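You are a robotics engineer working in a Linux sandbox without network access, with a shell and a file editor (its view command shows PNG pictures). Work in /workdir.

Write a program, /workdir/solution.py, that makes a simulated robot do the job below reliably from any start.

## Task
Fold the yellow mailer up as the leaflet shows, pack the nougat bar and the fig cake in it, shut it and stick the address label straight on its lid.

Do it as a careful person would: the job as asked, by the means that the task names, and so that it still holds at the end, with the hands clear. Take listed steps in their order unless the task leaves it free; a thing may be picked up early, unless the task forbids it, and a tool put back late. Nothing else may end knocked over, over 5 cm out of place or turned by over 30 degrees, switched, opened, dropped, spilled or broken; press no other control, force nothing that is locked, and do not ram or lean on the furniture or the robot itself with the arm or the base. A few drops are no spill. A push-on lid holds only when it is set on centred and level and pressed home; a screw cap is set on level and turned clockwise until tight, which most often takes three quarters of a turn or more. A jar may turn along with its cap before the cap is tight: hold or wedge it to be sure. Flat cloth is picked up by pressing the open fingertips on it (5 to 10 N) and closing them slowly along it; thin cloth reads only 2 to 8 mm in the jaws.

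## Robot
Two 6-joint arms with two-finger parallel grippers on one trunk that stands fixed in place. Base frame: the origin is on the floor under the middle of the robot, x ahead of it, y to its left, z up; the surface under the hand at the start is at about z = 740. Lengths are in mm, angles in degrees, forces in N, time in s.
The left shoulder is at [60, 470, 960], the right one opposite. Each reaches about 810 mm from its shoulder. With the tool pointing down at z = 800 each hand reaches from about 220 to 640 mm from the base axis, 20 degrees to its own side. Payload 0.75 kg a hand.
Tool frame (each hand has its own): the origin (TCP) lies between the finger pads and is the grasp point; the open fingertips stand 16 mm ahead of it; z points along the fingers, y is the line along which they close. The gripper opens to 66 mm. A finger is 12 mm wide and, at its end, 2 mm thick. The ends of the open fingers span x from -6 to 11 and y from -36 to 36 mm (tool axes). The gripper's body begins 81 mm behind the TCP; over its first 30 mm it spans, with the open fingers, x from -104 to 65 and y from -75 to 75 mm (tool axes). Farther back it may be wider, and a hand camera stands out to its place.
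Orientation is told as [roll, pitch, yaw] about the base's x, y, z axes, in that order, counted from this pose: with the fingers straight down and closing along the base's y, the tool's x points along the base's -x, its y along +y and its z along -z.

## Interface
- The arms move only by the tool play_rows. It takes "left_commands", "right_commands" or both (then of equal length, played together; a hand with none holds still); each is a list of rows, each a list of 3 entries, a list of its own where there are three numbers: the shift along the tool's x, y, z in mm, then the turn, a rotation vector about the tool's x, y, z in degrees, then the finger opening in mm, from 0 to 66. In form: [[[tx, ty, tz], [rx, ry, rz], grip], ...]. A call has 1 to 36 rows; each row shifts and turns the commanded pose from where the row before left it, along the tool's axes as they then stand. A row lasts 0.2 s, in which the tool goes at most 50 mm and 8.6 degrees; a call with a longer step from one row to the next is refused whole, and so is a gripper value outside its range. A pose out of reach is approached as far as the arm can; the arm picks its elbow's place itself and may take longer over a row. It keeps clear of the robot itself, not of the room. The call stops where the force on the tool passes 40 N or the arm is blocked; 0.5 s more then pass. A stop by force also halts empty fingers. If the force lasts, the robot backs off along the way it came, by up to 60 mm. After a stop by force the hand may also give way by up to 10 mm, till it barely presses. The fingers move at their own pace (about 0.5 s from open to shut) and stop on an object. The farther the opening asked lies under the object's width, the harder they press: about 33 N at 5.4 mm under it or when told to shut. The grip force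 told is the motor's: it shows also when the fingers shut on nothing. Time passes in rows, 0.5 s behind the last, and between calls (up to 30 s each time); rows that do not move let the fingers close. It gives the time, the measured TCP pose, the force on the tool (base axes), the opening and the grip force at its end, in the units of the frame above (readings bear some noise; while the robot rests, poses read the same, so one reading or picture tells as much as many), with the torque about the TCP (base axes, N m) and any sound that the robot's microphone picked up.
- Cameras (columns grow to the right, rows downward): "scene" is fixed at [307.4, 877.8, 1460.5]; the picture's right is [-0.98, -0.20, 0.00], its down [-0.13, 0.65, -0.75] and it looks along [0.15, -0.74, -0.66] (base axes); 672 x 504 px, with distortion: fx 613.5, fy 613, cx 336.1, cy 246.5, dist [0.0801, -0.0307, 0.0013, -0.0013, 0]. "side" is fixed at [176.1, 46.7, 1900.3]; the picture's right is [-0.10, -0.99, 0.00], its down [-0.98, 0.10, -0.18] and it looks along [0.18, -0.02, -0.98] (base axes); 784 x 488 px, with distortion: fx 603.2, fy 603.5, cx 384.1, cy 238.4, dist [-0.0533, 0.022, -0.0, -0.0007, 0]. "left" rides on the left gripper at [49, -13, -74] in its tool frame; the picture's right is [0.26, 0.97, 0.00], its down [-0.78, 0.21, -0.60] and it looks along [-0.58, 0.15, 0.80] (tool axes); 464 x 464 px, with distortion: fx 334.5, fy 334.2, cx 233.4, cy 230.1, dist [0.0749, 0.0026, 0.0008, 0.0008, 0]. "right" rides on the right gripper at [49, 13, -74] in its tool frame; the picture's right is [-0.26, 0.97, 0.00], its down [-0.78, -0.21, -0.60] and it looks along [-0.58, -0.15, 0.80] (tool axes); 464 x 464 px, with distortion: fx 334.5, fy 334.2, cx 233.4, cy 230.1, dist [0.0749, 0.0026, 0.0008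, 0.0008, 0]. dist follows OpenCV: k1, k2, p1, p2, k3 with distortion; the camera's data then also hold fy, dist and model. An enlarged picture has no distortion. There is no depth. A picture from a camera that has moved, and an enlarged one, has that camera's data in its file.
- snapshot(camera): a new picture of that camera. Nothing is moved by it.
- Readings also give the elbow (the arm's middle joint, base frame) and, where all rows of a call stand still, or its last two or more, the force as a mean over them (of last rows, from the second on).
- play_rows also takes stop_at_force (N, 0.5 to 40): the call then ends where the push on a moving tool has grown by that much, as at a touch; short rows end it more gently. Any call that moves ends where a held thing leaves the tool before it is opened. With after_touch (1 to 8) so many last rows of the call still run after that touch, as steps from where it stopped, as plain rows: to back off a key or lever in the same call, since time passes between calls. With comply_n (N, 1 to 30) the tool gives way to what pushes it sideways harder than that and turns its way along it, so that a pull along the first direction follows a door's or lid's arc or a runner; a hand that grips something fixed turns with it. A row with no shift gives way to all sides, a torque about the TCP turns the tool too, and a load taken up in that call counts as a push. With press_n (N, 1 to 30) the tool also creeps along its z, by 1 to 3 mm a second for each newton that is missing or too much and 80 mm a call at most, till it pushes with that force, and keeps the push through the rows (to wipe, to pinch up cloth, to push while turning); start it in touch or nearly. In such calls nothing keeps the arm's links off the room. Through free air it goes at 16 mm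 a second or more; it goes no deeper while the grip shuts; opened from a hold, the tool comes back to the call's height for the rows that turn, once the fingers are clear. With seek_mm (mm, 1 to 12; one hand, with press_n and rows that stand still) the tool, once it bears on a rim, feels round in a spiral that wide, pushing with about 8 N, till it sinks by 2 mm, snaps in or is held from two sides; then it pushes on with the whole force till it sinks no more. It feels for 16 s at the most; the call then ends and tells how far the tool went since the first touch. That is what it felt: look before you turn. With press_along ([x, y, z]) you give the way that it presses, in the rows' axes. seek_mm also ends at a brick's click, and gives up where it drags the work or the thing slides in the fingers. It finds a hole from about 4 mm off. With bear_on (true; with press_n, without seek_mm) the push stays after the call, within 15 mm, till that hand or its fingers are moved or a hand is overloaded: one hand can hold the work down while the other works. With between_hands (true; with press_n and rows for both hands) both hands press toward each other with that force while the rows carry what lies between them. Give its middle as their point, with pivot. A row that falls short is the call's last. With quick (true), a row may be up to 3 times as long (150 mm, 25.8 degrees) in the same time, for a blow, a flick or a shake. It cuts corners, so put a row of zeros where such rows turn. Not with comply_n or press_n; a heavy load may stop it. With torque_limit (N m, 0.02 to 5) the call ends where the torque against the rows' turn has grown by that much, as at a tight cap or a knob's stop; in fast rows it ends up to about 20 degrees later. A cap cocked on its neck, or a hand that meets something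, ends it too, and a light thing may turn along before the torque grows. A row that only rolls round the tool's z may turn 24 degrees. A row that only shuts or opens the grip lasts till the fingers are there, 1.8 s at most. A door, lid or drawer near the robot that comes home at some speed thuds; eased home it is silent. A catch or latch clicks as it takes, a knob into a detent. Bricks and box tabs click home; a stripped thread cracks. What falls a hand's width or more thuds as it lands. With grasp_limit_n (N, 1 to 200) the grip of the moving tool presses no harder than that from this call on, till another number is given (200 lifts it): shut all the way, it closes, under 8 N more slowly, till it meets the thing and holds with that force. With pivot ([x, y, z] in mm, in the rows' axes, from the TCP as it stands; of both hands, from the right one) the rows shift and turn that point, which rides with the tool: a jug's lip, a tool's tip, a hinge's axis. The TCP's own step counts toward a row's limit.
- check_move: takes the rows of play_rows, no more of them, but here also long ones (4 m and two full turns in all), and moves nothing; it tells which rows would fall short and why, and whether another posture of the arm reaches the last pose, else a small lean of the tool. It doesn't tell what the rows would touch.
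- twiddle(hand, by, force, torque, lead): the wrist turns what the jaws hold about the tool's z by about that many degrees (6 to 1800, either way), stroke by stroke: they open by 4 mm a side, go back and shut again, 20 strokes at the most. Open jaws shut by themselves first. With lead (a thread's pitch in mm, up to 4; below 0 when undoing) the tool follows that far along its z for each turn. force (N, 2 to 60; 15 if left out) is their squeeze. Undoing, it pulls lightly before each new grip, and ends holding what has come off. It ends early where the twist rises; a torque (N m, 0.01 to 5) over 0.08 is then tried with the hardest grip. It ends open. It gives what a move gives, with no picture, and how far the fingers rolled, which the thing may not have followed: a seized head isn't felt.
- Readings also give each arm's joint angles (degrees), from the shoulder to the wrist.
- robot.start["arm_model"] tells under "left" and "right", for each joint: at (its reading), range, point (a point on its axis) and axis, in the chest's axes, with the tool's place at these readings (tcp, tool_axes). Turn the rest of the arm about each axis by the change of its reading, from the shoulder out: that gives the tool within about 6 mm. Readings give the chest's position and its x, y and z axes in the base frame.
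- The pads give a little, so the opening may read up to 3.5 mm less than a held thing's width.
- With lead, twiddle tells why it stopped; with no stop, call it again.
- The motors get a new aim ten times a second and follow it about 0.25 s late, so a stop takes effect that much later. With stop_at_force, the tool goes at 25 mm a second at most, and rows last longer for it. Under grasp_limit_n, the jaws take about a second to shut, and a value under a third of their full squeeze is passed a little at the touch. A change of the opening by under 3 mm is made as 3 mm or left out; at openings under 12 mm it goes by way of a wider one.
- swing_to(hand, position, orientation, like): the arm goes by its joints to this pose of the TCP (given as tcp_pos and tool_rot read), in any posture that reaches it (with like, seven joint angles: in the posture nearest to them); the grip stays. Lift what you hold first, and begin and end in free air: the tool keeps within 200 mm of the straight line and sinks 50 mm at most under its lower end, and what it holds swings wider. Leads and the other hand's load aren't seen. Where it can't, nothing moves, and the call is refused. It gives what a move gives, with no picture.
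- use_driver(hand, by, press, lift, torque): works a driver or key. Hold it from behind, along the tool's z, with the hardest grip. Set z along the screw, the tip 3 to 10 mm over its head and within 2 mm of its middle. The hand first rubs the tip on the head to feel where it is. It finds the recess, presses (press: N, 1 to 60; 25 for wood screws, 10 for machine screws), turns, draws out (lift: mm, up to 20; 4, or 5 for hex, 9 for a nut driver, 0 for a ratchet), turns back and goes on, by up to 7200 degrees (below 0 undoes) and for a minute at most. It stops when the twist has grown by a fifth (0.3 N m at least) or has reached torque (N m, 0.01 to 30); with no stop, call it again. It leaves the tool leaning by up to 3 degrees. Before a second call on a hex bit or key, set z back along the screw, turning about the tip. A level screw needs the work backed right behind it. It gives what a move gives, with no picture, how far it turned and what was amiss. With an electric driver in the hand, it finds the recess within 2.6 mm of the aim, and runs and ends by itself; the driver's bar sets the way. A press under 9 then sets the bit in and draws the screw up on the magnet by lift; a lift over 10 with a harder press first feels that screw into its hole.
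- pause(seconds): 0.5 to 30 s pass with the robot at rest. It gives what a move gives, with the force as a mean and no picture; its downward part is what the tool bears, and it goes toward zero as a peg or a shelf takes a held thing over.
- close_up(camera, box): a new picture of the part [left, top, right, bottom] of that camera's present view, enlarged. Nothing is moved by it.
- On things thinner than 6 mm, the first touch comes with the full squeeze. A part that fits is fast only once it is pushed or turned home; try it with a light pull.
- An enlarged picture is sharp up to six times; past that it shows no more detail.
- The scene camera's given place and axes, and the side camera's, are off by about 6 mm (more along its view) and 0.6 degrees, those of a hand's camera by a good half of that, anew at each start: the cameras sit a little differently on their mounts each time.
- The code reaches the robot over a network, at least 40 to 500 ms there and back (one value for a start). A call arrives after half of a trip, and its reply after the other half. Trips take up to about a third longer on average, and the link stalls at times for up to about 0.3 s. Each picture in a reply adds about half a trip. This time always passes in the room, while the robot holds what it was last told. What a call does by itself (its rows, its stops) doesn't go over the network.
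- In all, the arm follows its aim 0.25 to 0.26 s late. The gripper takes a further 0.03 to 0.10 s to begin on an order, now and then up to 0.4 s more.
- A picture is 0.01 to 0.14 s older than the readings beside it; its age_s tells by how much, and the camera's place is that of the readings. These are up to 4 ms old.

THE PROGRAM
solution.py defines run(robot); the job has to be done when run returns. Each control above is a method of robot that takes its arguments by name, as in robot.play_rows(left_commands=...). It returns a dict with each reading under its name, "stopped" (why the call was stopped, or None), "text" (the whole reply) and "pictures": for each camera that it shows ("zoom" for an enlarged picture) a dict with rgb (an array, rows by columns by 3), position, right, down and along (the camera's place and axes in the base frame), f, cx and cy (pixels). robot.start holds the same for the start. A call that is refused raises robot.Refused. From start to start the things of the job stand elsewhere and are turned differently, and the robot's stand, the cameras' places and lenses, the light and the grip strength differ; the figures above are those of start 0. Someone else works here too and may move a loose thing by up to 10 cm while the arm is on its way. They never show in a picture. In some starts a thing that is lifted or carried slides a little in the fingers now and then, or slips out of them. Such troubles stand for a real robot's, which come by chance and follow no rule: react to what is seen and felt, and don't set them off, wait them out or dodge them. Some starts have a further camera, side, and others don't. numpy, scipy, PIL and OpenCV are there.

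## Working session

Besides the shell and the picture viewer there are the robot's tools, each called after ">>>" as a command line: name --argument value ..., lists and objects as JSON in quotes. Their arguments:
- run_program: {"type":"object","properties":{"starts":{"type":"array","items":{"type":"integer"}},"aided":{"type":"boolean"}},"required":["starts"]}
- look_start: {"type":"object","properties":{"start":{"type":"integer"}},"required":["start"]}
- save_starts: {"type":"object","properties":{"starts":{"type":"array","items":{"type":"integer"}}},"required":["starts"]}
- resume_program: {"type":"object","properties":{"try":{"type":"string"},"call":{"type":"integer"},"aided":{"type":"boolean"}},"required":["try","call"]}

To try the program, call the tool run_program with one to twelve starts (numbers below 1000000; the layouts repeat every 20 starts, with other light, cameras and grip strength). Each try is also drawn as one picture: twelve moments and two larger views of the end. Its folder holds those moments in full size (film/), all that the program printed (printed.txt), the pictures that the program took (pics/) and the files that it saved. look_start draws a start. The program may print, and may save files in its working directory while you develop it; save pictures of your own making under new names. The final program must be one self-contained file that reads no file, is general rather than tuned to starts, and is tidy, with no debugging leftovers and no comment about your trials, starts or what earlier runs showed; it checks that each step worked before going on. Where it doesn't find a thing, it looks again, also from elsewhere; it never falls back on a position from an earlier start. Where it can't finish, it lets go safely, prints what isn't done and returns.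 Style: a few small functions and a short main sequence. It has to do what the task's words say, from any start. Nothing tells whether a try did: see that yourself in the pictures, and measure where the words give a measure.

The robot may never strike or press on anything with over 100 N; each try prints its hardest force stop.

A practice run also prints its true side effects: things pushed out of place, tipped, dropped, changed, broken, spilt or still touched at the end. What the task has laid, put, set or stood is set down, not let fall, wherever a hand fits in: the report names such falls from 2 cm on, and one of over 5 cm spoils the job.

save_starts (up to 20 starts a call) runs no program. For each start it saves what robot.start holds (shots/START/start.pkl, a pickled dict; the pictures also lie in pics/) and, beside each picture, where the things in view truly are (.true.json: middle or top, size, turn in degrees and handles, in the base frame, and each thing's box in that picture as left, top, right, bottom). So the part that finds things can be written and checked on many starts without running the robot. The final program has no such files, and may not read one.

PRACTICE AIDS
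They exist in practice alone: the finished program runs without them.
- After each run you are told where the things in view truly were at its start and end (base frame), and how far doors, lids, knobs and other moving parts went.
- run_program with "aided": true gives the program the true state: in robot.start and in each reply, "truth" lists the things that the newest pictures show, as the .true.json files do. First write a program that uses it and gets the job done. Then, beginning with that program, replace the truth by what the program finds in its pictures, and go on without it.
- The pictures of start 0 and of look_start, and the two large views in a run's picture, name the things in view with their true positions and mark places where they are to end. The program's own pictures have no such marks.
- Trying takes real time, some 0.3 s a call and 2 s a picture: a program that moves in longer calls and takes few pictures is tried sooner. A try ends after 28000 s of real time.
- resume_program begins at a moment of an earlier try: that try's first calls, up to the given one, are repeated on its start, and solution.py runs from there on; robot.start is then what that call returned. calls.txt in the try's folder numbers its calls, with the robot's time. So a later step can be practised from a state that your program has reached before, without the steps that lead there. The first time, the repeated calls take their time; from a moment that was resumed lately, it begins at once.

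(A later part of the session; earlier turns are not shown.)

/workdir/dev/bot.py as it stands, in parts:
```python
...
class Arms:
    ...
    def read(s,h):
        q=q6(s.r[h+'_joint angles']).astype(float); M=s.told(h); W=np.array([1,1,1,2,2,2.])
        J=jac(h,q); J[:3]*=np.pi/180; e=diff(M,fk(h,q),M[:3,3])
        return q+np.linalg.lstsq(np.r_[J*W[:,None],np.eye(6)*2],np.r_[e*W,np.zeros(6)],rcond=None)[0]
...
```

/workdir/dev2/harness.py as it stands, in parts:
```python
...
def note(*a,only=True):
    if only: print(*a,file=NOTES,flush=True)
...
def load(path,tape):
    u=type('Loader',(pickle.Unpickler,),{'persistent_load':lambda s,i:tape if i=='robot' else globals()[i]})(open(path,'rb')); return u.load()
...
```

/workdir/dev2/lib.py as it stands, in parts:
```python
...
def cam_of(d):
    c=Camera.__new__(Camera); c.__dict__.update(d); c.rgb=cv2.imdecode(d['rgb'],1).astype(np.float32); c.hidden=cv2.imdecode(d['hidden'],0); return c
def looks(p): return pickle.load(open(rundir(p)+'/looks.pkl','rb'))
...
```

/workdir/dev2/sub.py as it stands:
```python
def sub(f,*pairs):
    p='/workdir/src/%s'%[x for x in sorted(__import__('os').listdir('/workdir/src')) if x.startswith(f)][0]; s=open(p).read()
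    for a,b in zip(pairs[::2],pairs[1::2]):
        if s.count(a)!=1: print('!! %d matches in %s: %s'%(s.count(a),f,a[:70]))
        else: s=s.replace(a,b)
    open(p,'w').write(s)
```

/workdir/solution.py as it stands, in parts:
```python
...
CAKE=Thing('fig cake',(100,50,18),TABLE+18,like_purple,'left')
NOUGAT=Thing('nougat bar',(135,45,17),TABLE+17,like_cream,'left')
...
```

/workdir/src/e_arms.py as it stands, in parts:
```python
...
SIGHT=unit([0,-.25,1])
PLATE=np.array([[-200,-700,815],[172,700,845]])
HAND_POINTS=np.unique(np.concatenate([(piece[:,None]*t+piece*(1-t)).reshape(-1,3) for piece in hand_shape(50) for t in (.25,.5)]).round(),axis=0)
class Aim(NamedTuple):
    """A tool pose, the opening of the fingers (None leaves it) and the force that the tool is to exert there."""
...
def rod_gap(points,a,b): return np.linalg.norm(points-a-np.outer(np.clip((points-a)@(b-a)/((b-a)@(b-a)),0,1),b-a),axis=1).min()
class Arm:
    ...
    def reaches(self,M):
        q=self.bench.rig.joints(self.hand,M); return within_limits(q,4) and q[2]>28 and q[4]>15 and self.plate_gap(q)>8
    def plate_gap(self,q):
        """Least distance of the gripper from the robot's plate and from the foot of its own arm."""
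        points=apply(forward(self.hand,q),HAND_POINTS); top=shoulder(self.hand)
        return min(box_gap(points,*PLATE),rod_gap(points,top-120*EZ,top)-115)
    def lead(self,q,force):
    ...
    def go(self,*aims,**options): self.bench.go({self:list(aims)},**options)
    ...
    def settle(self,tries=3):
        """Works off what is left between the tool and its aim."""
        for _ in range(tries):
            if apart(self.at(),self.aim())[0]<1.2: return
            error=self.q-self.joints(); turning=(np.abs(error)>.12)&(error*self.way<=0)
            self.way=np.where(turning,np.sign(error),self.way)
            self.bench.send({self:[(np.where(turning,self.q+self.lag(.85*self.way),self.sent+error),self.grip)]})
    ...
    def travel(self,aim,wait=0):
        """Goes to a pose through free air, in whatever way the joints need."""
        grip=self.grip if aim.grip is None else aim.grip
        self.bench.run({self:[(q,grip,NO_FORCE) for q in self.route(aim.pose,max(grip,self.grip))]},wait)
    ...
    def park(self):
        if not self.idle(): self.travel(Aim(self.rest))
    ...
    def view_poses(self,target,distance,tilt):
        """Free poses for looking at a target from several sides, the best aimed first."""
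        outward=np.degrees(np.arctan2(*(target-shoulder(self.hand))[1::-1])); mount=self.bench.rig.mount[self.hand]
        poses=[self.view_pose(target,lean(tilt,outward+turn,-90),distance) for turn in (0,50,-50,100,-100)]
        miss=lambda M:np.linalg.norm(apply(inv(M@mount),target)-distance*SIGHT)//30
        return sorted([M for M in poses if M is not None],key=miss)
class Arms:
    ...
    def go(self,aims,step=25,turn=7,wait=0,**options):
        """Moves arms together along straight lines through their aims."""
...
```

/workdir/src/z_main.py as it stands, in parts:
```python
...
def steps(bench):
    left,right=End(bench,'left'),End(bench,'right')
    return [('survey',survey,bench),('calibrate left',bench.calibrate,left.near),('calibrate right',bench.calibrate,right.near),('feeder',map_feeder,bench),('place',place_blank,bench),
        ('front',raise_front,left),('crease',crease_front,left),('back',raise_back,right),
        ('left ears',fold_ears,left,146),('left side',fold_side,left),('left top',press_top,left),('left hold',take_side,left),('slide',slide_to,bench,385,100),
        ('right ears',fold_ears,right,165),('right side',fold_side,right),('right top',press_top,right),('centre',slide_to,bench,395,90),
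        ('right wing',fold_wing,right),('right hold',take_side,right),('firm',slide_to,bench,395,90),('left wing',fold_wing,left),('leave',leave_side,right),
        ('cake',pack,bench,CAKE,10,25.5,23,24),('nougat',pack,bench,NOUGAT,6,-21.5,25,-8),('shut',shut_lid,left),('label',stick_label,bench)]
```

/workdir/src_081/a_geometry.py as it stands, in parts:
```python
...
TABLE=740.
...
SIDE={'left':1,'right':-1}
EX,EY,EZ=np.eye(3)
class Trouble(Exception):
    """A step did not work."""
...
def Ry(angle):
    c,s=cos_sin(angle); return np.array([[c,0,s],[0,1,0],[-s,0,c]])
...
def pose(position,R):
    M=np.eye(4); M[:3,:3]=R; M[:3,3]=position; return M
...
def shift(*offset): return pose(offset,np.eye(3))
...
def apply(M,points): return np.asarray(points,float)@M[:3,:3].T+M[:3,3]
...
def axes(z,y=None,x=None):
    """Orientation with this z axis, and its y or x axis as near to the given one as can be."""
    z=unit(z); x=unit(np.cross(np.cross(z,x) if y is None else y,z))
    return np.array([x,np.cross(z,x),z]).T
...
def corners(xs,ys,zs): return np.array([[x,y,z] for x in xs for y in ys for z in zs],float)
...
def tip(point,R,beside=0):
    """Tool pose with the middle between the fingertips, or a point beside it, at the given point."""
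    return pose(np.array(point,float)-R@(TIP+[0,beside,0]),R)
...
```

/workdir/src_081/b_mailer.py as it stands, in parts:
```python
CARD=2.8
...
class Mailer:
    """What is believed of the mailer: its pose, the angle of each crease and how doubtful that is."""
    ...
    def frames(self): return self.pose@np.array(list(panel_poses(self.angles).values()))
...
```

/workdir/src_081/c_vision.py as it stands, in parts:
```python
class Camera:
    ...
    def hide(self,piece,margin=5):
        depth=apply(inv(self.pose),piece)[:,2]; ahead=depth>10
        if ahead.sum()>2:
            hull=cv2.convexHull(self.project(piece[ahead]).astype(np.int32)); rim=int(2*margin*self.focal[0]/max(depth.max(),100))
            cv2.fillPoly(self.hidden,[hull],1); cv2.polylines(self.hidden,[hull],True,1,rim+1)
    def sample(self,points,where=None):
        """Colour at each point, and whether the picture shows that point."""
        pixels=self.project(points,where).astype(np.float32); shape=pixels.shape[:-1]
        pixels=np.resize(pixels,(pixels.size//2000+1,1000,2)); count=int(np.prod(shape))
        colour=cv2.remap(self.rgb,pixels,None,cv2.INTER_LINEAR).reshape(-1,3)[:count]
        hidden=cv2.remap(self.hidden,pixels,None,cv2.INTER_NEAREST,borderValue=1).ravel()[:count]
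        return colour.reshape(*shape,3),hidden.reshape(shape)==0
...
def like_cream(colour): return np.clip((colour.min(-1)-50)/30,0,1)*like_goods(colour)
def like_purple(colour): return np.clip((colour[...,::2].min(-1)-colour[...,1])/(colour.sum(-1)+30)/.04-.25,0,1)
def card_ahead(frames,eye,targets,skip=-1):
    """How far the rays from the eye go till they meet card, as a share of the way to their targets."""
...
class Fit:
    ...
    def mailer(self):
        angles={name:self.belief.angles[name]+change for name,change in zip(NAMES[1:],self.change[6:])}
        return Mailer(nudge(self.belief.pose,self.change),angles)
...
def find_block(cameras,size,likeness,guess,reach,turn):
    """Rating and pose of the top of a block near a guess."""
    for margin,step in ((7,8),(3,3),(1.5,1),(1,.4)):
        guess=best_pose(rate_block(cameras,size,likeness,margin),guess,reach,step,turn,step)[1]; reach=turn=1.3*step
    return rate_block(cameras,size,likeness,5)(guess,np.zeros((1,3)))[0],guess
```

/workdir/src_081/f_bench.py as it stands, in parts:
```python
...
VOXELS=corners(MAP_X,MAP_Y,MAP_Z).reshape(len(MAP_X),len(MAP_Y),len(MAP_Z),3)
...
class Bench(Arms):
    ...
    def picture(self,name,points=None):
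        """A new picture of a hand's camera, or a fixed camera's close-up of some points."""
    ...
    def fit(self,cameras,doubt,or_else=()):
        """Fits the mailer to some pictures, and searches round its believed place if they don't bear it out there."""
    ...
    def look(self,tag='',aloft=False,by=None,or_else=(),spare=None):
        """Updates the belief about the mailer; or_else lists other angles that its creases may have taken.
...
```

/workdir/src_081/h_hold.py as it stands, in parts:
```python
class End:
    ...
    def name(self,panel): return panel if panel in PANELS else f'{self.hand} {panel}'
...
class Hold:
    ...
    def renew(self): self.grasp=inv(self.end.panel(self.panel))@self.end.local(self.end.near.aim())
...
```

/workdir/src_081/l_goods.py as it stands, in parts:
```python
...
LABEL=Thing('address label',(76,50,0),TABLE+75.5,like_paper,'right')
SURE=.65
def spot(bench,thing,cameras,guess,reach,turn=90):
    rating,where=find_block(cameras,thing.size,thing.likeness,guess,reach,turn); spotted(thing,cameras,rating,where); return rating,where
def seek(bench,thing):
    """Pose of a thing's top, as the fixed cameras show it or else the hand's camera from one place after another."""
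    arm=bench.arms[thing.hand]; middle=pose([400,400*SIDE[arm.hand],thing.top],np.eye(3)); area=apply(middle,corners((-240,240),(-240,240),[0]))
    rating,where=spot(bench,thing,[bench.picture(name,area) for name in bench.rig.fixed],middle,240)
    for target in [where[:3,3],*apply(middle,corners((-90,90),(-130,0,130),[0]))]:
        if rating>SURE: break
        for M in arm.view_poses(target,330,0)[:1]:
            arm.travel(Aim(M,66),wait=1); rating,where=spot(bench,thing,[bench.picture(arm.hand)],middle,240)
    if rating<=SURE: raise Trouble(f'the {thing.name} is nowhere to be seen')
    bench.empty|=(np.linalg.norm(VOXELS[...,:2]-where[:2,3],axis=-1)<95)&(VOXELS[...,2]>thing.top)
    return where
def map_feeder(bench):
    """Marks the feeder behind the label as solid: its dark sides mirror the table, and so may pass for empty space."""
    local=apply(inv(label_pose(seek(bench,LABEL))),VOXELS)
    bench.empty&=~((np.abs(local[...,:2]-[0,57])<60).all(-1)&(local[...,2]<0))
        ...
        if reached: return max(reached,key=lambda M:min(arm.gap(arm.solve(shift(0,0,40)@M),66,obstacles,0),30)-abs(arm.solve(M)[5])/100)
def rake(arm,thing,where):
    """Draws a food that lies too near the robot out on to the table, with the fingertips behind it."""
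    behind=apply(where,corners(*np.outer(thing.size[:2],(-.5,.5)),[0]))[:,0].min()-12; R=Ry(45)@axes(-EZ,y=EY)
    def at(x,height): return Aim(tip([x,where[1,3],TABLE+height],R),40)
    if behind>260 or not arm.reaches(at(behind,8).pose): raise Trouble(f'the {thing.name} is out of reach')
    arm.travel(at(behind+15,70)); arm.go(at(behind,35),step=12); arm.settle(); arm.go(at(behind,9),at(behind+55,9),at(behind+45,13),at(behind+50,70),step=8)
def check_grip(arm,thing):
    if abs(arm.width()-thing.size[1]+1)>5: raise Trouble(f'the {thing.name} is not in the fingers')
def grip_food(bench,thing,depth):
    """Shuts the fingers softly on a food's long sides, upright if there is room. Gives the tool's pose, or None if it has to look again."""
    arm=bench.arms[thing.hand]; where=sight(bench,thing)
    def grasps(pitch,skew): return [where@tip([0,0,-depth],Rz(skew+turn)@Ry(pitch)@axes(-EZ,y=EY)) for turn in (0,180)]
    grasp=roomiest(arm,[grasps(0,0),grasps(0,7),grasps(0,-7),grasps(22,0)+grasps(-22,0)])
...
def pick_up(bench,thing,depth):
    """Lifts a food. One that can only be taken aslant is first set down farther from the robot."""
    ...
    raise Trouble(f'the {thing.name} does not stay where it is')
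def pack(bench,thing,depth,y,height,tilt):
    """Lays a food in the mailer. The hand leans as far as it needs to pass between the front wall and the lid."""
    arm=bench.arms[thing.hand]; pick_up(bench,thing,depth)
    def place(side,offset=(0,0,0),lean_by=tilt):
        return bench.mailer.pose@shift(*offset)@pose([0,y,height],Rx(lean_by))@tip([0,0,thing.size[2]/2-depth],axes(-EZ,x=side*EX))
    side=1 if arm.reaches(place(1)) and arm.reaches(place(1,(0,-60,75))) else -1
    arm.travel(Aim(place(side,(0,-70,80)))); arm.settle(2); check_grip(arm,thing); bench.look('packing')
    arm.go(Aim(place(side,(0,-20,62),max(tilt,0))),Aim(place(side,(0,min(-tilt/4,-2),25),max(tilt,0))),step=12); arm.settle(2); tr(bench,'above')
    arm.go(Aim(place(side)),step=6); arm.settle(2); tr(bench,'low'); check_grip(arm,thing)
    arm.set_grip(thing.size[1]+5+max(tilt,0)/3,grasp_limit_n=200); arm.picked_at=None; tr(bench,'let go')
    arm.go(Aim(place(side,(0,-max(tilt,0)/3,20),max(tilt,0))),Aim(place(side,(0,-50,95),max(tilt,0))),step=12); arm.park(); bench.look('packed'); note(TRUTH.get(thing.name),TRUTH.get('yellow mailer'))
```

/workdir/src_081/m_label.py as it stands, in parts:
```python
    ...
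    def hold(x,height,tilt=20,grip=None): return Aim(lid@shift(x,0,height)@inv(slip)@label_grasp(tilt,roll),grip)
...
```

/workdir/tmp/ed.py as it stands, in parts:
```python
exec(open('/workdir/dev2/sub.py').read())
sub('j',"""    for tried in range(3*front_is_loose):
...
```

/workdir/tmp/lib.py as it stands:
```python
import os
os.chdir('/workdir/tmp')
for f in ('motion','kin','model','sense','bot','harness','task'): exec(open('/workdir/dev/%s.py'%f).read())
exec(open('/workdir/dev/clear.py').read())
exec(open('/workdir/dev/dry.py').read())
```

```bash
cd /workdir && cat src/f_bench.py src/k_lid.py src/m_label.py
```

```text
CELL=10
MAP_X,MAP_Y,MAP_Z=np.arange(220,800,CELL),np.arange(-480,680,CELL),TABLE+np.arange(2,280,20)
VOXELS=corners(MAP_X,MAP_Y,MAP_Z).reshape(len(MAP_X),len(MAP_Y),len(MAP_Z),3)
BLANK_MIDDLE=np.array([0,50,0])
WORK_SPACE=corners(np.arange(250,620,40),np.arange(-200,260,40),[TABLE,TABLE+100])
CALIBRATION_VIEWS=((0,-58,-60,380),(10,-58,10,340),(35,-58,35,300),(35,-108,-20,300),(-15,-58,-100,300),(40,-3,-160,300),(15,-58,170,340),(30,-58,120,260))
class Bench(Arms):
    """The arms with what they know of the table: the mailer, and the space that was seen to be empty."""
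    def __init__(self,robot):
        super().__init__(robot); self.mailer=None; self.surveyed=[]; self.tries=0; self.pin_at=94
        self.lens={name:Camera(picture) for name,picture in robot.start['pictures'].items()}
        for arm in self.arms.values(): arm.rest=self.rest_pose(arm)
    def rest_pose(self,arm):
        """A pose beside the work from which the hand's camera sees it and the arm hides the least from the fixed ones."""
        def hidden(M):
            cameras=[Camera(self.robot.start['pictures'][name]) for name in self.rig.fixed]
            for camera in cameras:
                for piece in arm.body(arm.solve(M),66): camera.hide(piece)
            return -sum(camera.sample(WORK_SPACE)[1].mean() for camera in cameras)-abs(M[1,3])/4000
        places=[np.array([x,y*SIDE[arm.hand],1000]) for x in (250,330,450) for y in (310,420)]
        return min([pose(place,lean(10,np.degrees(np.arctan2(*(MIDDLE-place)[1::-1])),-90)) for place in places],key=hidden)
    def picture(self,name,points=None):
        """A new picture of a hand's camera, or a fixed camera's close-up of some points."""
        if name in HANDS:
            camera=Camera(self.robot.snapshot(camera=name)['pictures'][name]); camera.play=2.
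            camera.pose=self.rig.camera(name,self.arms[name].joints())
        else:
            pixels=self.lens[name].project(points,self.rig.fixed[name]); size=self.lens[name].size
            box=np.r_[np.clip(pixels.min(0)-20,0,size-60),np.clip(pixels.max(0)+20,60,size)]
            camera=Camera(self.robot.close_up(camera=name,box=box.tolist())['pictures']['zoom']); camera.pose=self.rig.fixed[name]
        for hand,arm in self.arms.items():
            for piece in arm.body(arm.joints(),arm.width())[:6 if hand==name else None]: camera.hide(piece,3 if hand==name else 6)
        camera.hide(corners(np.linspace(*PLATE[:,0],9),np.linspace(*PLATE[:,1],29),PLATE[:,2])); camera.name=name
        return camera
    def pictures(self,points):
        """New pictures of some points by all cameras that have them in view."""
        def sees(hand):
            return self.lens[hand].sample(points,self.rig.camera(hand,self.arms[hand].joints()))[1].mean()>.25
        return [self.picture(name,points) for name in [*self.rig.fixed,*filter(sees,HANDS)]]
    def draw_map(self,*cameras):
        """Notes as empty the space through which these and the earlier pictures show the table or the flat blank."""
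        for camera in cameras: camera.rgb=cv2.blur(camera.rgb,(3,3))
        self.surveyed+=cameras; self.empty=panel_at(apply(inv(self.mailer.pose),VOXELS))>=0
        for camera in self.surveyed:
            colour,shown=camera.sample(VOXELS); eye=camera.pose[:3,3]; foot=eye+(VOXELS-eye)*((eye[2]-TABLE)/np.maximum(eye[2]-VOXELS[...,2:],1))
            on_blank=np.linalg.norm(foot-apply(self.mailer.pose,BLANK_MIDDLE),axis=-1)<260
            self.empty|=shown&(bare_table(colour,camera.rgb)|on_blank&(like_card(colour)>.6))
    def refit_rig(self):
        moved=self.rig.solve()
        for thing in (self.mailer,*self.surveyed): thing.pose=moved@thing.pose
        self.draw_map()
    def heights(self):
        """How many levels of the map may be filled over each place."""
        return ndimage.grey_opening(np.cumprod(~self.empty,axis=2).sum(2),2)
    def things(self):
        """Points on the surface of whatever stands round the mailer."""
        filled=np.arange(len(MAP_Z))<self.heights()[...,None]; surface=filled&~ndimage.binary_erosion(filled,border_value=1)
        return VOXELS[surface&(np.indices(filled.shape).sum(0)%2==0)]+10*EZ
    def obstacles(self,arm):
        """Points on all that an arm has to keep clear of."""
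        other=self.arms[HANDS[arm.hand=='left']]; pieces=other.body(other.q,other.grip)
        points=[piece+(piece[::-1]-piece)*share for piece in pieces for share in (0,.15,.3,.45)]
        if self.mailer is not None: points+=[self.mailer.points(),self.things()]
        return np.concatenate(points)
    def fit(self,cameras,doubt,or_else=()):
        """Fits the mailer to some pictures, and searches round its believed place if they don't bear it out there."""
        mailer=self.mailer; doubt=np.r_[doubt,list(mailer.doubt.values())]; fits=[Fit(cameras,Mailer(mailer.pose,mailer.angles|other),doubt) for other in ({},*or_else)]
        fit=max(fits,key=lambda fit:fit.support()+3*(fit is fits[0]))
        if fit.score()<.7:
            fit=max(fit,Fit(cameras,Mailer(search_mailer(cameras,mailer,128,40),mailer.angles),doubt),key=Fit.score)
        rivals=[other for other in fits if other.support()>fit.support()-6 and other.differs(fit)]
        fit.sure=fit.score()>.6 and not rivals; note('   rivals',[round(other.support(),1) for other in fits],only=bool(rivals))
        return fit
    def look(self,tag='',aloft=False,by=None,or_else=(),spare=None):
        """Updates the belief about the mailer; or_else lists other angles that its creases may have taken.

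        With by, it is placed as that arm's own camera has it. In doubt, a resting or spare arm looks from elsewhere.
        """
        doubt=(10,10,10,3,3,4) if aloft else (8,8,1 if by else .5,.4,.4,3); cameras=self.pictures(self.mailer.points())
        for camera in cameras:
            if by: camera.play=.2 if camera.name==by.hand else 3.
        fit=self.fit(cameras,doubt,or_else)
        for arm in self.arms.values():
            if not fit.sure and (arm.idle() or arm is spare):
                for M in arm.view_poses(self.mailer.pose[:3,3],330,0)[:1]:
                    arm.travel(Aim(M),wait=1); fit=self.fit(self.pictures(self.mailer.points()),doubt,or_else)
                    if arm is not spare: arm.park()
        checked(self,fit,tag)
        if fit.score()<.55: raise Trouble('the mailer is not where it should be')
        seen=fit.mailer(); self.mailer.pose=seen.pose; self.mailer.angles=seen.angles
        if not aloft: self.mailer.pose=pose(seen.pose[:3,3] if by else [*seen.pose[:2,3],TABLE],Rz(yaw_of(seen.pose)))
        for name,spread in zip(NAMES[1:],fit.spread[6:]): self.mailer.doubt[name]=max(spread,min(self.mailer.doubt[name],4))
        for arm in self.arms.values():
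            if arm.hold: arm.hold.renew()
    def find_blank(self):
        """Finds the flat blank, and by it where the fixed cameras truly are."""
        cameras=[self.picture(name,VOXELS[:45,15:90,0].reshape(-1,3)-[100,0,0]) for name in [*self.rig.fixed,*HANDS]]
        places=corners(np.arange(100,700,8),np.arange(-350,450,8),[TABLE])
        card=places[sum(like_card(colour)*shown for colour,shown in (camera.sample(places) for camera in cameras))>.5]
        if len(card)<300: raise Trouble('there is no flat mailer in view')
        guess=Mailer(pose(np.median(card,axis=0),np.eye(3))); guess=Mailer(search_mailer(cameras,guess,128,180))
        self.mailer=Mailer(search_mailer(cameras[:-2],guess,48,8))
        doubt=np.r_[15,15,12,.7,.7,3,list(self.mailer.doubt.values())]
        for name in self.rig.fixed:
            camera=self.picture(name,self.mailer.points()); fit=Fit([camera],self.mailer,doubt)
            note('fixed',name,round(fit.score(),2),fit.change[:6],fit.spread[:6])
            if fit.score()>.4: self.rig.fixed[name]=camera.pose=self.mailer.pose@inv(fit.mailer().pose)@camera.pose
        for name,where in self.rig.fixed.items():
            first=Camera(self.robot.start['pictures'][name]); first.pose=where
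            self.draw_map(first,self.picture(name,VOXELS[::5,::5,0].reshape(-1,3)))
    def calibrate(self,arm):
        """Shows the flat blank to a hand's camera from many postures, to learn how the arm's readings err."""
        used=0
        for view in (None,*CALIBRATION_VIEWS):
            M=arm.view_pose(apply(self.mailer.pose,BLANK_MIDDLE),arm.mirrored(lean(*view[:3])),view[3]) if view else arm.rest
            if M is None: continue
            arm.travel(Aim(M,66),wait=1); camera=self.picture(arm.hand); camera.play=.01
            doubt=np.r_[np.repeat([15,4] if used<3 else [8,2],3),list(self.mailer.doubt.values())]
            guess=Mailer(search_mailer([camera],self.mailer,64,16)); fit=Fit([camera],guess,doubt)
            if used>2 and apart(fit.mailer().pose,self.mailer.pose)[0]>10 or fit.score()<.6:
                self.look('moved?'); fit=Fit([camera],Mailer(search_mailer([camera],self.mailer,64,16)),doubt)
            note('view',arm.hand,round(fit.score(),2),len(fit.matched),change_between(fit.mailer().pose,self.mailer.pose,self.mailer.pose[:3,3]),arm.q.round())
            if fit.score()>.6:
                self.rig.add_view(arm.hand,arm.joints(),fit,self.mailer.pose); used+=1
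                camera.pose=self.mailer.pose@inv(fit.mailer().pose)@camera.pose
                if view: self.draw_map(camera)
                if used in (1,3,5): self.refit_rig()
        if used<4: raise Trouble(f'the {arm.hand} camera does not make out the mailer')
        self.refit_rig(); arm.park()
def fold_wing(end):
    """Pushes a wing of the lid round with one finger and squeezes it flat with the other behind the lid.

    The mailer gives way to the push; the readings of the hand that holds it tell how far.
    """
    bench=end.bench; arm=end.near; R=Ry(68)@axes(-EZ,x=EX); lid=end['lid']; in_hand=inv(end.far.at())@bench.mailer.pose
    def aim(angle,force=0):
        end['wing']=max(angle,0); end['lid']=lid+np.interp(angle,[0,25,90],[0,6,0]); by=lambda *values:np.interp(angle,[0,40,90,135],values)
        point=apply(end.panel('lid'),[87,158,CARD/2])+Rz(-angle)@[by(34,33,31,30),by(6,4,3,1.5),0]; width=np.clip(64-point[1],8,66) if angle>30 else 20
        return end.aim(finger(point,R,width,-EY),width,Rz(-angle)@EY*-force*by(0,1,1,.5))
    start=aim(-20); arm.travel(Aim(shift(0,0,40)@start.pose@shift(0,0,-50),start.grip)); arm.go(start,aim(-4),step=15)
    for angle in range(8,173,12):
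        arm.go(aim(angle,6)); arm.trim(); held=end.far.at()@in_hand; bench.mailer.pose=on_table(*held[:2,3],yaw_of(held))
        tr(bench,'wing %d'%angle,held[:2,3],round(yaw_of(held)),TRUTH.get('yellow mailer',{}).get('yaw'))
    arm.bias=np.zeros(6); arm.set_grip(0); tr(bench,'wing flat')
    arm.go(*[aim(angle) for angle in range(164,70,-8)]); end['wing']=95; arm.back_off(50); bench.look('wing',or_else=[end.named(wing=20)],spare=arm)
    if end['wing']<84: raise Trouble(f'the {end.hand} wing does not stay folded')
def leave_side(end):
    arm=end.near
    if arm.hold: let_go(arm,24); arm.go(end.aim(shift(90,-30,30)@end.local(arm.aim())))
    arm.park()
def check_pin(arm):
    if arm.at()[2,3]<arm.aim()[2,3]-9: arm.bench.pin_at-=2; raise Trouble(f'the {arm.hand} hand slipped off the side wall')
def pin_down(end):
    """This hand holds the mailer down with the flanks of its open fingers on the wall's top, clear of the lid."""
    def at(x,height,force=0): return end.aim(tip([x,-14,height+5],Ry(75)@axes(-EZ,x=EX)),46,-force*EZ)
    arm=end.near; arm.travel(at(150,90),wait=1); end.bench.look('pin',by=arm); x=end.bench.pin_at
    arm.go(at(x+4,76),at(x,68)); arm.settle(); arm.go(at(x,62),at(x,62,15),step=4,wait=1); tr(end.bench,'pinned'); check_pin(arm)
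def crease_tuck(end):
    """Bends the tuck flap over, with the lid wide open."""
    bench=end.bench; arm=end.near; take(end,'tuck',pinch(71,255,172,-1))
    carry(bench,press=0,turn=6,wait=1,tuck=104,lid=0); tr(bench,'creased'); carry(bench,press=0,turn=6,tuck=62)
    let_go(arm,16,90); end['tuck']=52; bench.look('tuck',or_else=[{'tuck':20},{'lid':25}]); check_pin(end.far)
    if end['tuck']<38: raise Trouble('the tuck flap does not stay folded')
def on_lid(end,angle,force):
    """The aim with a fingertip pressing on the lid at an angle."""
    end['lid']=angle; return end.aim(finger(apply(end.panel('lid'),[0,196,-1]),Rx(20)@Ry(15)@axes(-EZ,x=EX),66,EY),66,-force*EZ)
def tuck_in(end):
    """Brings the lid down with a finger on each side of the tuck's crease, so that the tuck goes in behind the front wall."""
    bench=end.bench; arm=end.near
    def straddle(key):
        end['lid'],end['tuck'],radius,tilt,standoff,force,slack=key; lid=end.panel('lid')
        point=apply(end.panel('tuck'),[0,232.5+radius,-1-standoff]); width=(apply(lid,-EZ)-point)@lid[:3,2]/(Rx(tilt)@EY@lid[:3,2])
        width=np.clip(width+slack,1.8*slack,66)
        return end.aim(finger(point,Rx(tilt)@Ry(15)@axes(-EZ,x=EX),width,-EY),width,-force*lid[:3,1])
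    keys=[(end['lid'],end['tuck'],33,5,15,0,25),(end['lid'],end['tuck'],33,5,0,0,20),(18,78,33,5,0,4,10),(42,103,33,5,0,5,0),(55,110,33,14,0,5,0),(64,110,32,20,0,5,0),(72,106,30,24,0,5,0)]
    keys=[(max(key[0],min(end['lid'],55)),max(key[1],end['tuck']),*key[2:]) for key in keys]
    start=straddle(keys[0]); arm.travel(end.aim(shift(150,0,30)@end.local(start.pose),start.grip)); arm.go(Aim(shift(0,0,25)@start.pose),start)
    for key in between(keys,[5,9,9,9,30,9,8]):
        arm.go(straddle(key)); arm.trim(); tr(bench,'lid %d %d'%tuple(key[:2]))
        if key[0]<52 and arm.at()[2,3]>arm.aim()[2,3]+15: bench.pin_at+=2.5; raise Trouble('the lid is caught on the way down')
    arm.bias=np.zeros(6); arm.go(on_lid(end,72,4),wait=1); end['tuck']=102
    end.far.unload(); end.far.rise(12); end.far.back_off(50); end.far.park(); bench.look('opened',or_else=[{'tuck':55}])
    if end['tuck']<75: raise Trouble('the tuck flap went down outside the front wall')
def shut_lid(end):
    bench=end.bench; arm=end.near
    if end['lid']<66 or end['tuck']<85: pin_down(end.other()); crease_tuck(end); tuck_in(end)
    else: arm.travel(Aim(shift(0,0,40)@on_lid(end,70,0).pose,66))
    arm.go(*[on_lid(end,angle,8) for angle in range(75,91,3)],on_lid(end,90,15),wait=1); tr(bench,'shut'); arm.rise(70); end['tuck']=90
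    arm.park(); bench.look('shut',or_else=[{'lid':72,'tuck':102},{'lid':55,'tuck':60},{'lid':30,'tuck':60}])
    if end['lid']<78: raise Trouble('the lid does not stay shut')
LID_TOP=61.
def label_grasp(tilt,roll):
    """Tool pose, in the label's frame, that pinches the corner which stands out from the feeder."""
    return tip([28,-17,0],Rz(80)@Rx(-tilt)@axes(EY,y=roll*EZ))
def label_pose(where):
    """The label's pose with its y toward the feeder."""
    return where if where[0,1]>0 else where@about([0,0,0],Rz(180))
def take_label(bench):
    """Pulls the label off the feeder. Gives which way up the hand is."""
    arm=bench.arms[LABEL.hand]; where=label_pose(sight(bench,LABEL)); lid=bench.mailer.pose@shift(0,0,LID_TOP)
    def room(way):
        joints=[bench.rig.joints(arm.hand,M@label_grasp(*way)) for M in (where@shift(30,-5,0),where@shift(0,-30,6),lid)]
        return min(14,*[arm.plate_gap(q) if within_limits(q,3) else -1 for q in joints])
    tilt,roll=max([(tilt,roll) for tilt in (20,28,36,44) for roll in (1,-1)],key=room); note('label way',tilt,roll,room((tilt,roll)))
    def at(*offset,grip=None): return Aim(where@shift(*offset)@label_grasp(tilt,roll),grip)
    arm.travel(at(40,-25,45,grip=24)); arm.go(at(30,-5,0),step=12); arm.settle(); arm.go(at(0,0,0),step=8); arm.settle(); tr(bench,'at label',arm.q.round())
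    arm.set_grip(0); arm.go(at(0,-30,6),step=4); arm.go(at(0,-35,60)); return roll
def stick_label(bench):
    """One hand lays the label's far end on the lid; the other holds it there, and then presses all of it down."""
    left,right=bench.arms.values(); roll=take_label(bench); lid=bench.mailer.pose@shift(0,0,LID_TOP); slip=np.eye(4)
    def hold(x,height,tilt=20,grip=None): return Aim(lid@shift(x,0,height)@inv(slip)@label_grasp(tilt,roll),grip)
    def dab(x,height,force=0): return Aim(lid@tip([x,0,height],lean(30,0,90)),30,-force*EZ)
    right.travel(hold(0,70)); right.go(hold(0,45)); right.settle()
    for M in left.view_poses(lid[:3,3],270,10)[:1]: left.travel(Aim(M,66),wait=1)
    bench.look('label'); lid=bench.mailer.pose@shift(0,0,LID_TOP)
    hanging=right.at()@inv(label_grasp(20,roll))@shift(0,0,-2)@about([28,-17,0],Rz(80)@Rx(-25)@Rz(-80))
    rating,seen=spot(bench,LABEL,bench.pictures(apply(hanging,corners((-50,50),(-40,40),[0]))),hanging,24,24)
    if rating<.4: raise Trouble('the label is not in the fingers')
    slip=inv(hanging)@seen; note('slip',slip[:3,3],yaw_of(slip))
    left.travel(dab(-70,50)); right.go(hold(-7,39)); right.settle()
    right.go(hold(-7,30),hold(-3,19),step=3); right.settle(); right.go(hold(0,9,24),step=3); right.settle(); tr(bench,'low')
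    left.go(dab(-28,13)); left.settle(); left.go(dab(-28,3),dab(-28,3,8),step=4,wait=1); tr(bench,'held')
    right.go(hold(0,12,24,8),wait=2); right.go(hold(30,17,24),step=4); right.go(hold(100,70,24))
    for x in (-14,0,14,30):
        left.unload(); left.go(dab(x-7,15)); left.go(dab(x,9),dab(x,3),dab(x,3,8),step=4,wait=1); tr(bench,'dab')
    left.unload(); left.go(dab(20,60)); left.park(); right.park(); bench.look('labelled'); lid=bench.mailer.pose@shift(0,0,LID_TOP)
    rating,seen=spot(bench,LABEL,bench.pictures(apply(lid,corners((-90,90),(-60,60),[0]))),lid,40,24); note('stuck',apart(seen,lid))
    if rating<.4: raise Trouble('the label is not on the lid')
```

```bash
cd /workdir && cat > tmp/t6.py <<'E'
import sys,re; sys.path.insert(0,'/workdir/dev2')
from lib import *
for d in sorted(glob.glob('/workdir/runs/08[01]*')):
    L=[l for l in pickle.load(open(d+'/looks.pkl','rb')) if l['tag'] in('packed','wing')]
    k=[i for i,l in enumerate(L) if l['tag']=='packed']
    if len(k)<2: continue
    out=[]
    for l in (L[k[0]-1],L[k[0]],L[k[-1]]):
        cams=[cam_of(c) for c in l['cams']]; P=l['seen'][0]; m=Mailer(*l['seen']); s=''
        for thing,y in ((CAKE,27),(NOUGAT,-23)):
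            pts=apply(P,corners(np.arange(-70,71,5),y+np.arange(-20,21,5),[CARD+thing.size[2]])); tot=n=0
            for c in cams:
                col,sh=c.sample(pts); sh=sh&(card_ahead(m.frames(),c.pose[:3,3],pts)>1); tot+=(thing.likeness(col)*sh).sum(); n+=sh.sum()
            s+=' %s %.2f/%d r%.2f'%(thing.name[0],tot/max(n,1),n,max(find_block([c],thing.size,thing.likeness,P@shift(0,y,CARD+thing.size[2]),16,8)[0] for c in cams))
        out.append(s)
    print(d[-3:],'|'.join(out))
E
python3 tmp/t6.py
```

```text
111  f 0.00/291 r0.00 n 0.00/287 r0.01| f 0.31/516 r0.93 n 0.00/673 r0.04| f 0.32/522 r1.00 n 0.92/667 r0.94
113  f 0.00/327 r0.00 n 0.00/480 r0.00| f 0.19/495 r0.50 n 0.00/830 r0.22| f 0.23/526 r0.47 n 0.89/844 r0.71
116  f 0.00/270 r0.00 n 0.00/163 r0.00| f 0.32/497 r1.00 n 0.00/539 r0.20| f 0.33/496 r1.00 n 0.84/481 r0.87
119  f 0.00/218 r0.00 n 0.00/190 r0.01| f 0.29/624 r0.96 n 0.00/575 r0.04| f 0.29/648 r0.65 n 0.93/570 r0.65
142  f 0.00/323 r0.00 n 0.00/202 r0.00| f 0.32/627 r1.00 n 0.00/524 r0.00| f 0.32/644 r1.00 n 0.90/505 r1.00
145  f 0.00/480 r0.00 n 0.00/341 r0.00| f 0.27/511 r0.98 n 0.00/633 r0.06| f 0.24/522 r1.00 n 0.93/634 r0.87
146  f 0.00/274 r0.00 n 0.00/167 r0.00| f 0.15/631 r0.96 n 0.00/467 r0.23| f 0.20/638 r0.54 n 0.88/475 r0.61
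149  f 0.00/438 r0.00 n 0.01/382 r0.00| f 0.31/605 r0.88 n 0.00/696 r0.08| f 0.30/607 r0.64 n 0.94/692 r0.79
153  f 0.00/129 r0.00 n 0.00/147 r0.00| f 0.05/292 r0.21 n 0.01/367 r0.02| f 0.09/300 r0.21 n 0.93/365 r0.48
157  f 0.00/179 r0.00 n 0.00/147 r0.00| f 0.25/728 r0.72 n 0.00/576 r0.14| f 0.28/745 r0.72 n 0.92/572 r0.74
163  f 0.00/236 r0.00 n 0.00/105 r0.00| f 0.21/418 r0.53 n 0.00/436 r0.00| f 0.27/423 r0.50 n 0.96/439 r0.70
164  f 0.00/329 r0.00 n 0.00/173 r0.00| f 0.25/563 r0.80 n 0.00/626 r0.07| f 0.25/570 r0.98 n 0.88/629 r0.82
170  f 0.00/134 r0.00 n 0.00/21 r0.00| f 0.19/466 r0.57 n 0.00/430 r0.14| f 0.22/554 r0.57 n 0.97/574 r0.71
```

```bash
cd /workdir && cat dev2/sub.py && python3 - <<'E'
exec(open('/workdir/dev2/sub.py').read())
sub('e','PLATE=np.array([[-200,-700,815],[172,700,845]])','PLATE=np.array([[-200,-700,770],[172,700,845]])','rod_gap(points,top-120*EZ,top)-115','rod_gap(points,top-120*EZ,top)-112')
s=open('/workdir/src/l_goods.py').read()
a=s.index('def seek('); b=s.index('def map_feeder')
s=s[:a]+'''def search_round(bench,thing,y):
    """Rating and pose of a thing's top, as the fixed cameras show it or else the hand's camera from one place after another."""
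    arm=bench.arms[thing.hand]; middle=pose([400,y,thing.top],np.eye(3)); area=apply(middle,corners((-240,240),(-240,240),[0]))
    rating,where=spot(bench,thing,[bench.picture(name,area) for name in bench.rig.fixed],middle,240)
    for target in [where[:3,3],*apply(middle,corners((-110,90),(-130,0,130),[0]))]:
        if rating>SURE: break
        for M in arm.view_poses(target,330,0)[:1]:
            arm.travel(Aim(M,66),wait=1); rating,where=spot(bench,thing,[bench.picture(arm.hand)],middle,240)
    return rating,where
def seek(bench,thing):
    """Pose of a thing's top. A food that isn't beside the mailer may have slipped out of the fingers on the way."""
    rating,where=search_round(bench,thing,400*SIDE[thing.hand])
    if rating<=SURE and thing is not LABEL: bench.arms[thing.hand].park(); rating,where=search_round(bench,thing,60)
    if rating<=SURE: raise Trouble(f'the {thing.name} is nowhere to be seen')
    bench.empty|=(np.linalg.norm(VOXELS[...,:2]-where[:2,3],axis=-1)<95)&(VOXELS[...,2]>thing.top)
    return where
'''+s[b:]
a=s.index('def rake('); b=s.index('def check_grip')
s=s[:a]+'''def rake(arm,thing,where):
    """Draws a food that lies too near the robot out on to the table, with the fingertips behind it."""
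    top=apply(where,corners(*np.outer(thing.size[:2],np.linspace(-.5,.5,21)),[0]))
    for tilt in (27,40):
        for y in where[1,3]+[0,18,-18,34,-34]:
            behind=top[np.abs(top[:,1]-y)<14,0].min(initial=260)-16
            def at(x,height): return Aim(tip([behind+x,y,TABLE+height],Ry(tilt)@axes(-EZ,y=EY)),8)
            if behind<240 and arm.reaches(at(0,10).pose) and arm.reaches(at(0,25).pose):
                arm.travel(at(25,70)); arm.go(at(4,32),step=12); arm.settle()
                return arm.go(at(0,25),at(0,10),at(60,10),at(50,14),at(55,70),step=8)
    raise Trouble(f'the {thing.name} is out of reach')
'''+s[b:]
s=s.replace('''def pack(bench,thing,depth,y,height,tilt):
    """Lays a food in the mailer. The hand leans as far as it needs to pass between the front wall and the lid."""
    arm=bench.arms[thing.hand]; pick_up(bench,thing,depth)
''','''def is_packed(bench,thing,y):
    """Whether the cameras show a wrapper at a food's place in the mailer."""
    cameras=bench.look('packed'); found=seen=0
    points=apply(bench.mailer.pose,corners(np.arange(-45,46,5),y+np.arange(-15,16,5),[CARD+thing.size[2]]))
    for camera in cameras:
        colour,shown=camera.sample(points); shown&=card_ahead(bench.mailer.frames(),camera.pose[:3,3],points)>1
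        found+=(np.maximum(like_purple(colour),like_cream(colour))*shown).sum(); seen+=shown.sum()
    note('wrapper',round(found),seen,TRUTH.get(thing.name,{}).get('centre')); return found>.25*seen
def pack(bench,thing,depth,y,height,tilt):
    """Lays a food in the mailer. The hand leans as far as it needs to pass between the front wall and the lid."""
    if bench.tries and is_packed(bench,thing,y): return
    arm=bench.arms[thing.hand]; pick_up(bench,thing,depth)
''')
s=s.replace("""arm.park(); bench.look('packed'); note(TRUTH.get(thing.name),TRUTH.get('yellow mailer'))""","""arm.park()
    if not is_packed(bench,thing,y): raise Trouble(f'the {thing.name} is not in the mailer')""")
open('/workdir/src/l_goods.py','w').write(s)
sub('f',"""            if arm.hold: arm.hold.renew()
""","""            if arm.hold: arm.hold.renew()
        return fit.cameras
""")
sub('z','NOUGAT,6,-21.5,25,-8','NOUGAT,8,-21.5,26,-8')
sub('f','camera.hide(corners(np.linspace(*PLATE[:,0],9),np.linspace(*PLATE[:,1],29),PLATE[:,2]))','camera.hide(corners(np.linspace(*PLATE[:,0],9),np.linspace(*PLATE[:,1],29),PLATE[1,2]-[0,30]))')
E
cat > tmp/t6.py <<'E'
import sys,re; sys.path.insert(0,'/workdir/dev2')
from lib import *
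for d in sorted(glob.glob('/workdir/runs/08[01]*')):
    L=[l for l in pickle.load(open(d+'/looks.pkl','rb')) if l['tag'] in('packed','wing')]
    k=[i for i,l in enumerate(L) if l['tag']=='packed']
    if len(k)<2: continue
    out=[]
    for l in (L[k[0]-1],L[k[0]],L[k[-1]]):
        cams=[cam_of(c) for c in l['cams']]; P=l['seen'][0]; m=Mailer(*l['seen']); s=''
        for thing,y in ((CAKE,25.5),(NOUGAT,-21.5)):
            pts=apply(P,corners(np.arange(-45,46,5),y+np.arange(-15,16,5),[CARD+thing.size[2]])); tot=n=0
            for c in cams:
                col,sh=c.sample(pts); sh=sh&(card_ahead(m.frames(),c.pose[:3,3],pts)>1); tot+=(np.maximum(like_purple(col),like_cream(col))*sh).sum(); n+=sh.sum()
            s+=' %.2f/%d'%(tot/max(n,1),n)
        out.append(s)
    print(d[-3:],'|'.join(out))
E
python3 tmp/t6.py; cat fakes.sh; ./fakes.sh 18 17 2>&1 | tail -30 | cut -c1-200
```

```text
def sub(f,*pairs):
    p='/workdir/src/%s'%[x for x in sorted(__import__('os').listdir('/workdir/src')) if x.startswith(f)][0]; s=open(p).read()
    for a,b in zip(pairs[::2],pairs[1::2]):
        if s.count(a)!=1: print('!! %d matches in %s: %s'%(s.count(a),f,a[:70]))
        else: s=s.replace(a,b)
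    open(p,'w').write(s)
111  0.00/155 0.00/179| 0.93/279 0.00/384| 0.96/282 0.99/388
113  0.00/154 0.00/261| 0.91/284 0.00/470| 0.86/304 0.97/474
116  0.00/125 0.00/77| 0.98/269 0.04/314| 0.97/269 1.00/298
119  0.00/113 0.00/105| 0.93/347 0.00/343| 0.92/363 0.99/338
142  0.00/149 0.00/109| 0.98/347 0.00/293| 0.97/364 0.98/303
145  0.00/246 0.00/210| 0.92/293 0.00/376| 0.92/303 0.99/377
146  0.00/129 0.00/91| 0.93/350 0.00/270| 0.95/351 0.99/275
149  0.00/214 0.00/211| 0.97/326 0.00/392| 0.98/325 0.98/392
153  0.00/29 0.00/75| 0.87/168 0.01/209| 0.87/175 1.00/206
157  0.00/60 0.00/64| 0.94/388 0.00/332| 0.94/403 1.00/327
163  0.00/119 0.00/44| 0.89/244 0.00/266| 0.88/249 1.00/266
164  0.00/166 0.00/97| 0.92/323 0.00/386| 0.94/332 0.95/386
170  0.00/38 0.00/0| 0.92/265 0.00/260| 0.93/311 1.00/351
#!/bin/bash
export OMP_NUM_THREADS=1 OPENBLAS_NUM_THREADS=1; cd /workdir
printf "%s\n" "$@" | xargs -P2 -I{} python3 dev2/fake.py {} > tmp/fakes.txt 2>&1; cat tmp/fakes.txt | cut -c1-330
Traceback (most recent call last):
  File "<string>", line 1291, in run
  File "<string>", line 1205, in attempt
  File "<string>", line 1318, in survey
  File "<string>", line 1238, in call
AttributeError: 'Fake' object has no attribute 'check_move'

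17 END survey 
Traceback (most recent call last):
  File "<string>", line 1291, in run
  File "<string>", line 1205, in attempt
  File "<string>", line 1318, in survey
  File "<string>", line 1238, in call
AttributeError: 'Fake' object has no attribute 'check_move'

18 END survey 
```

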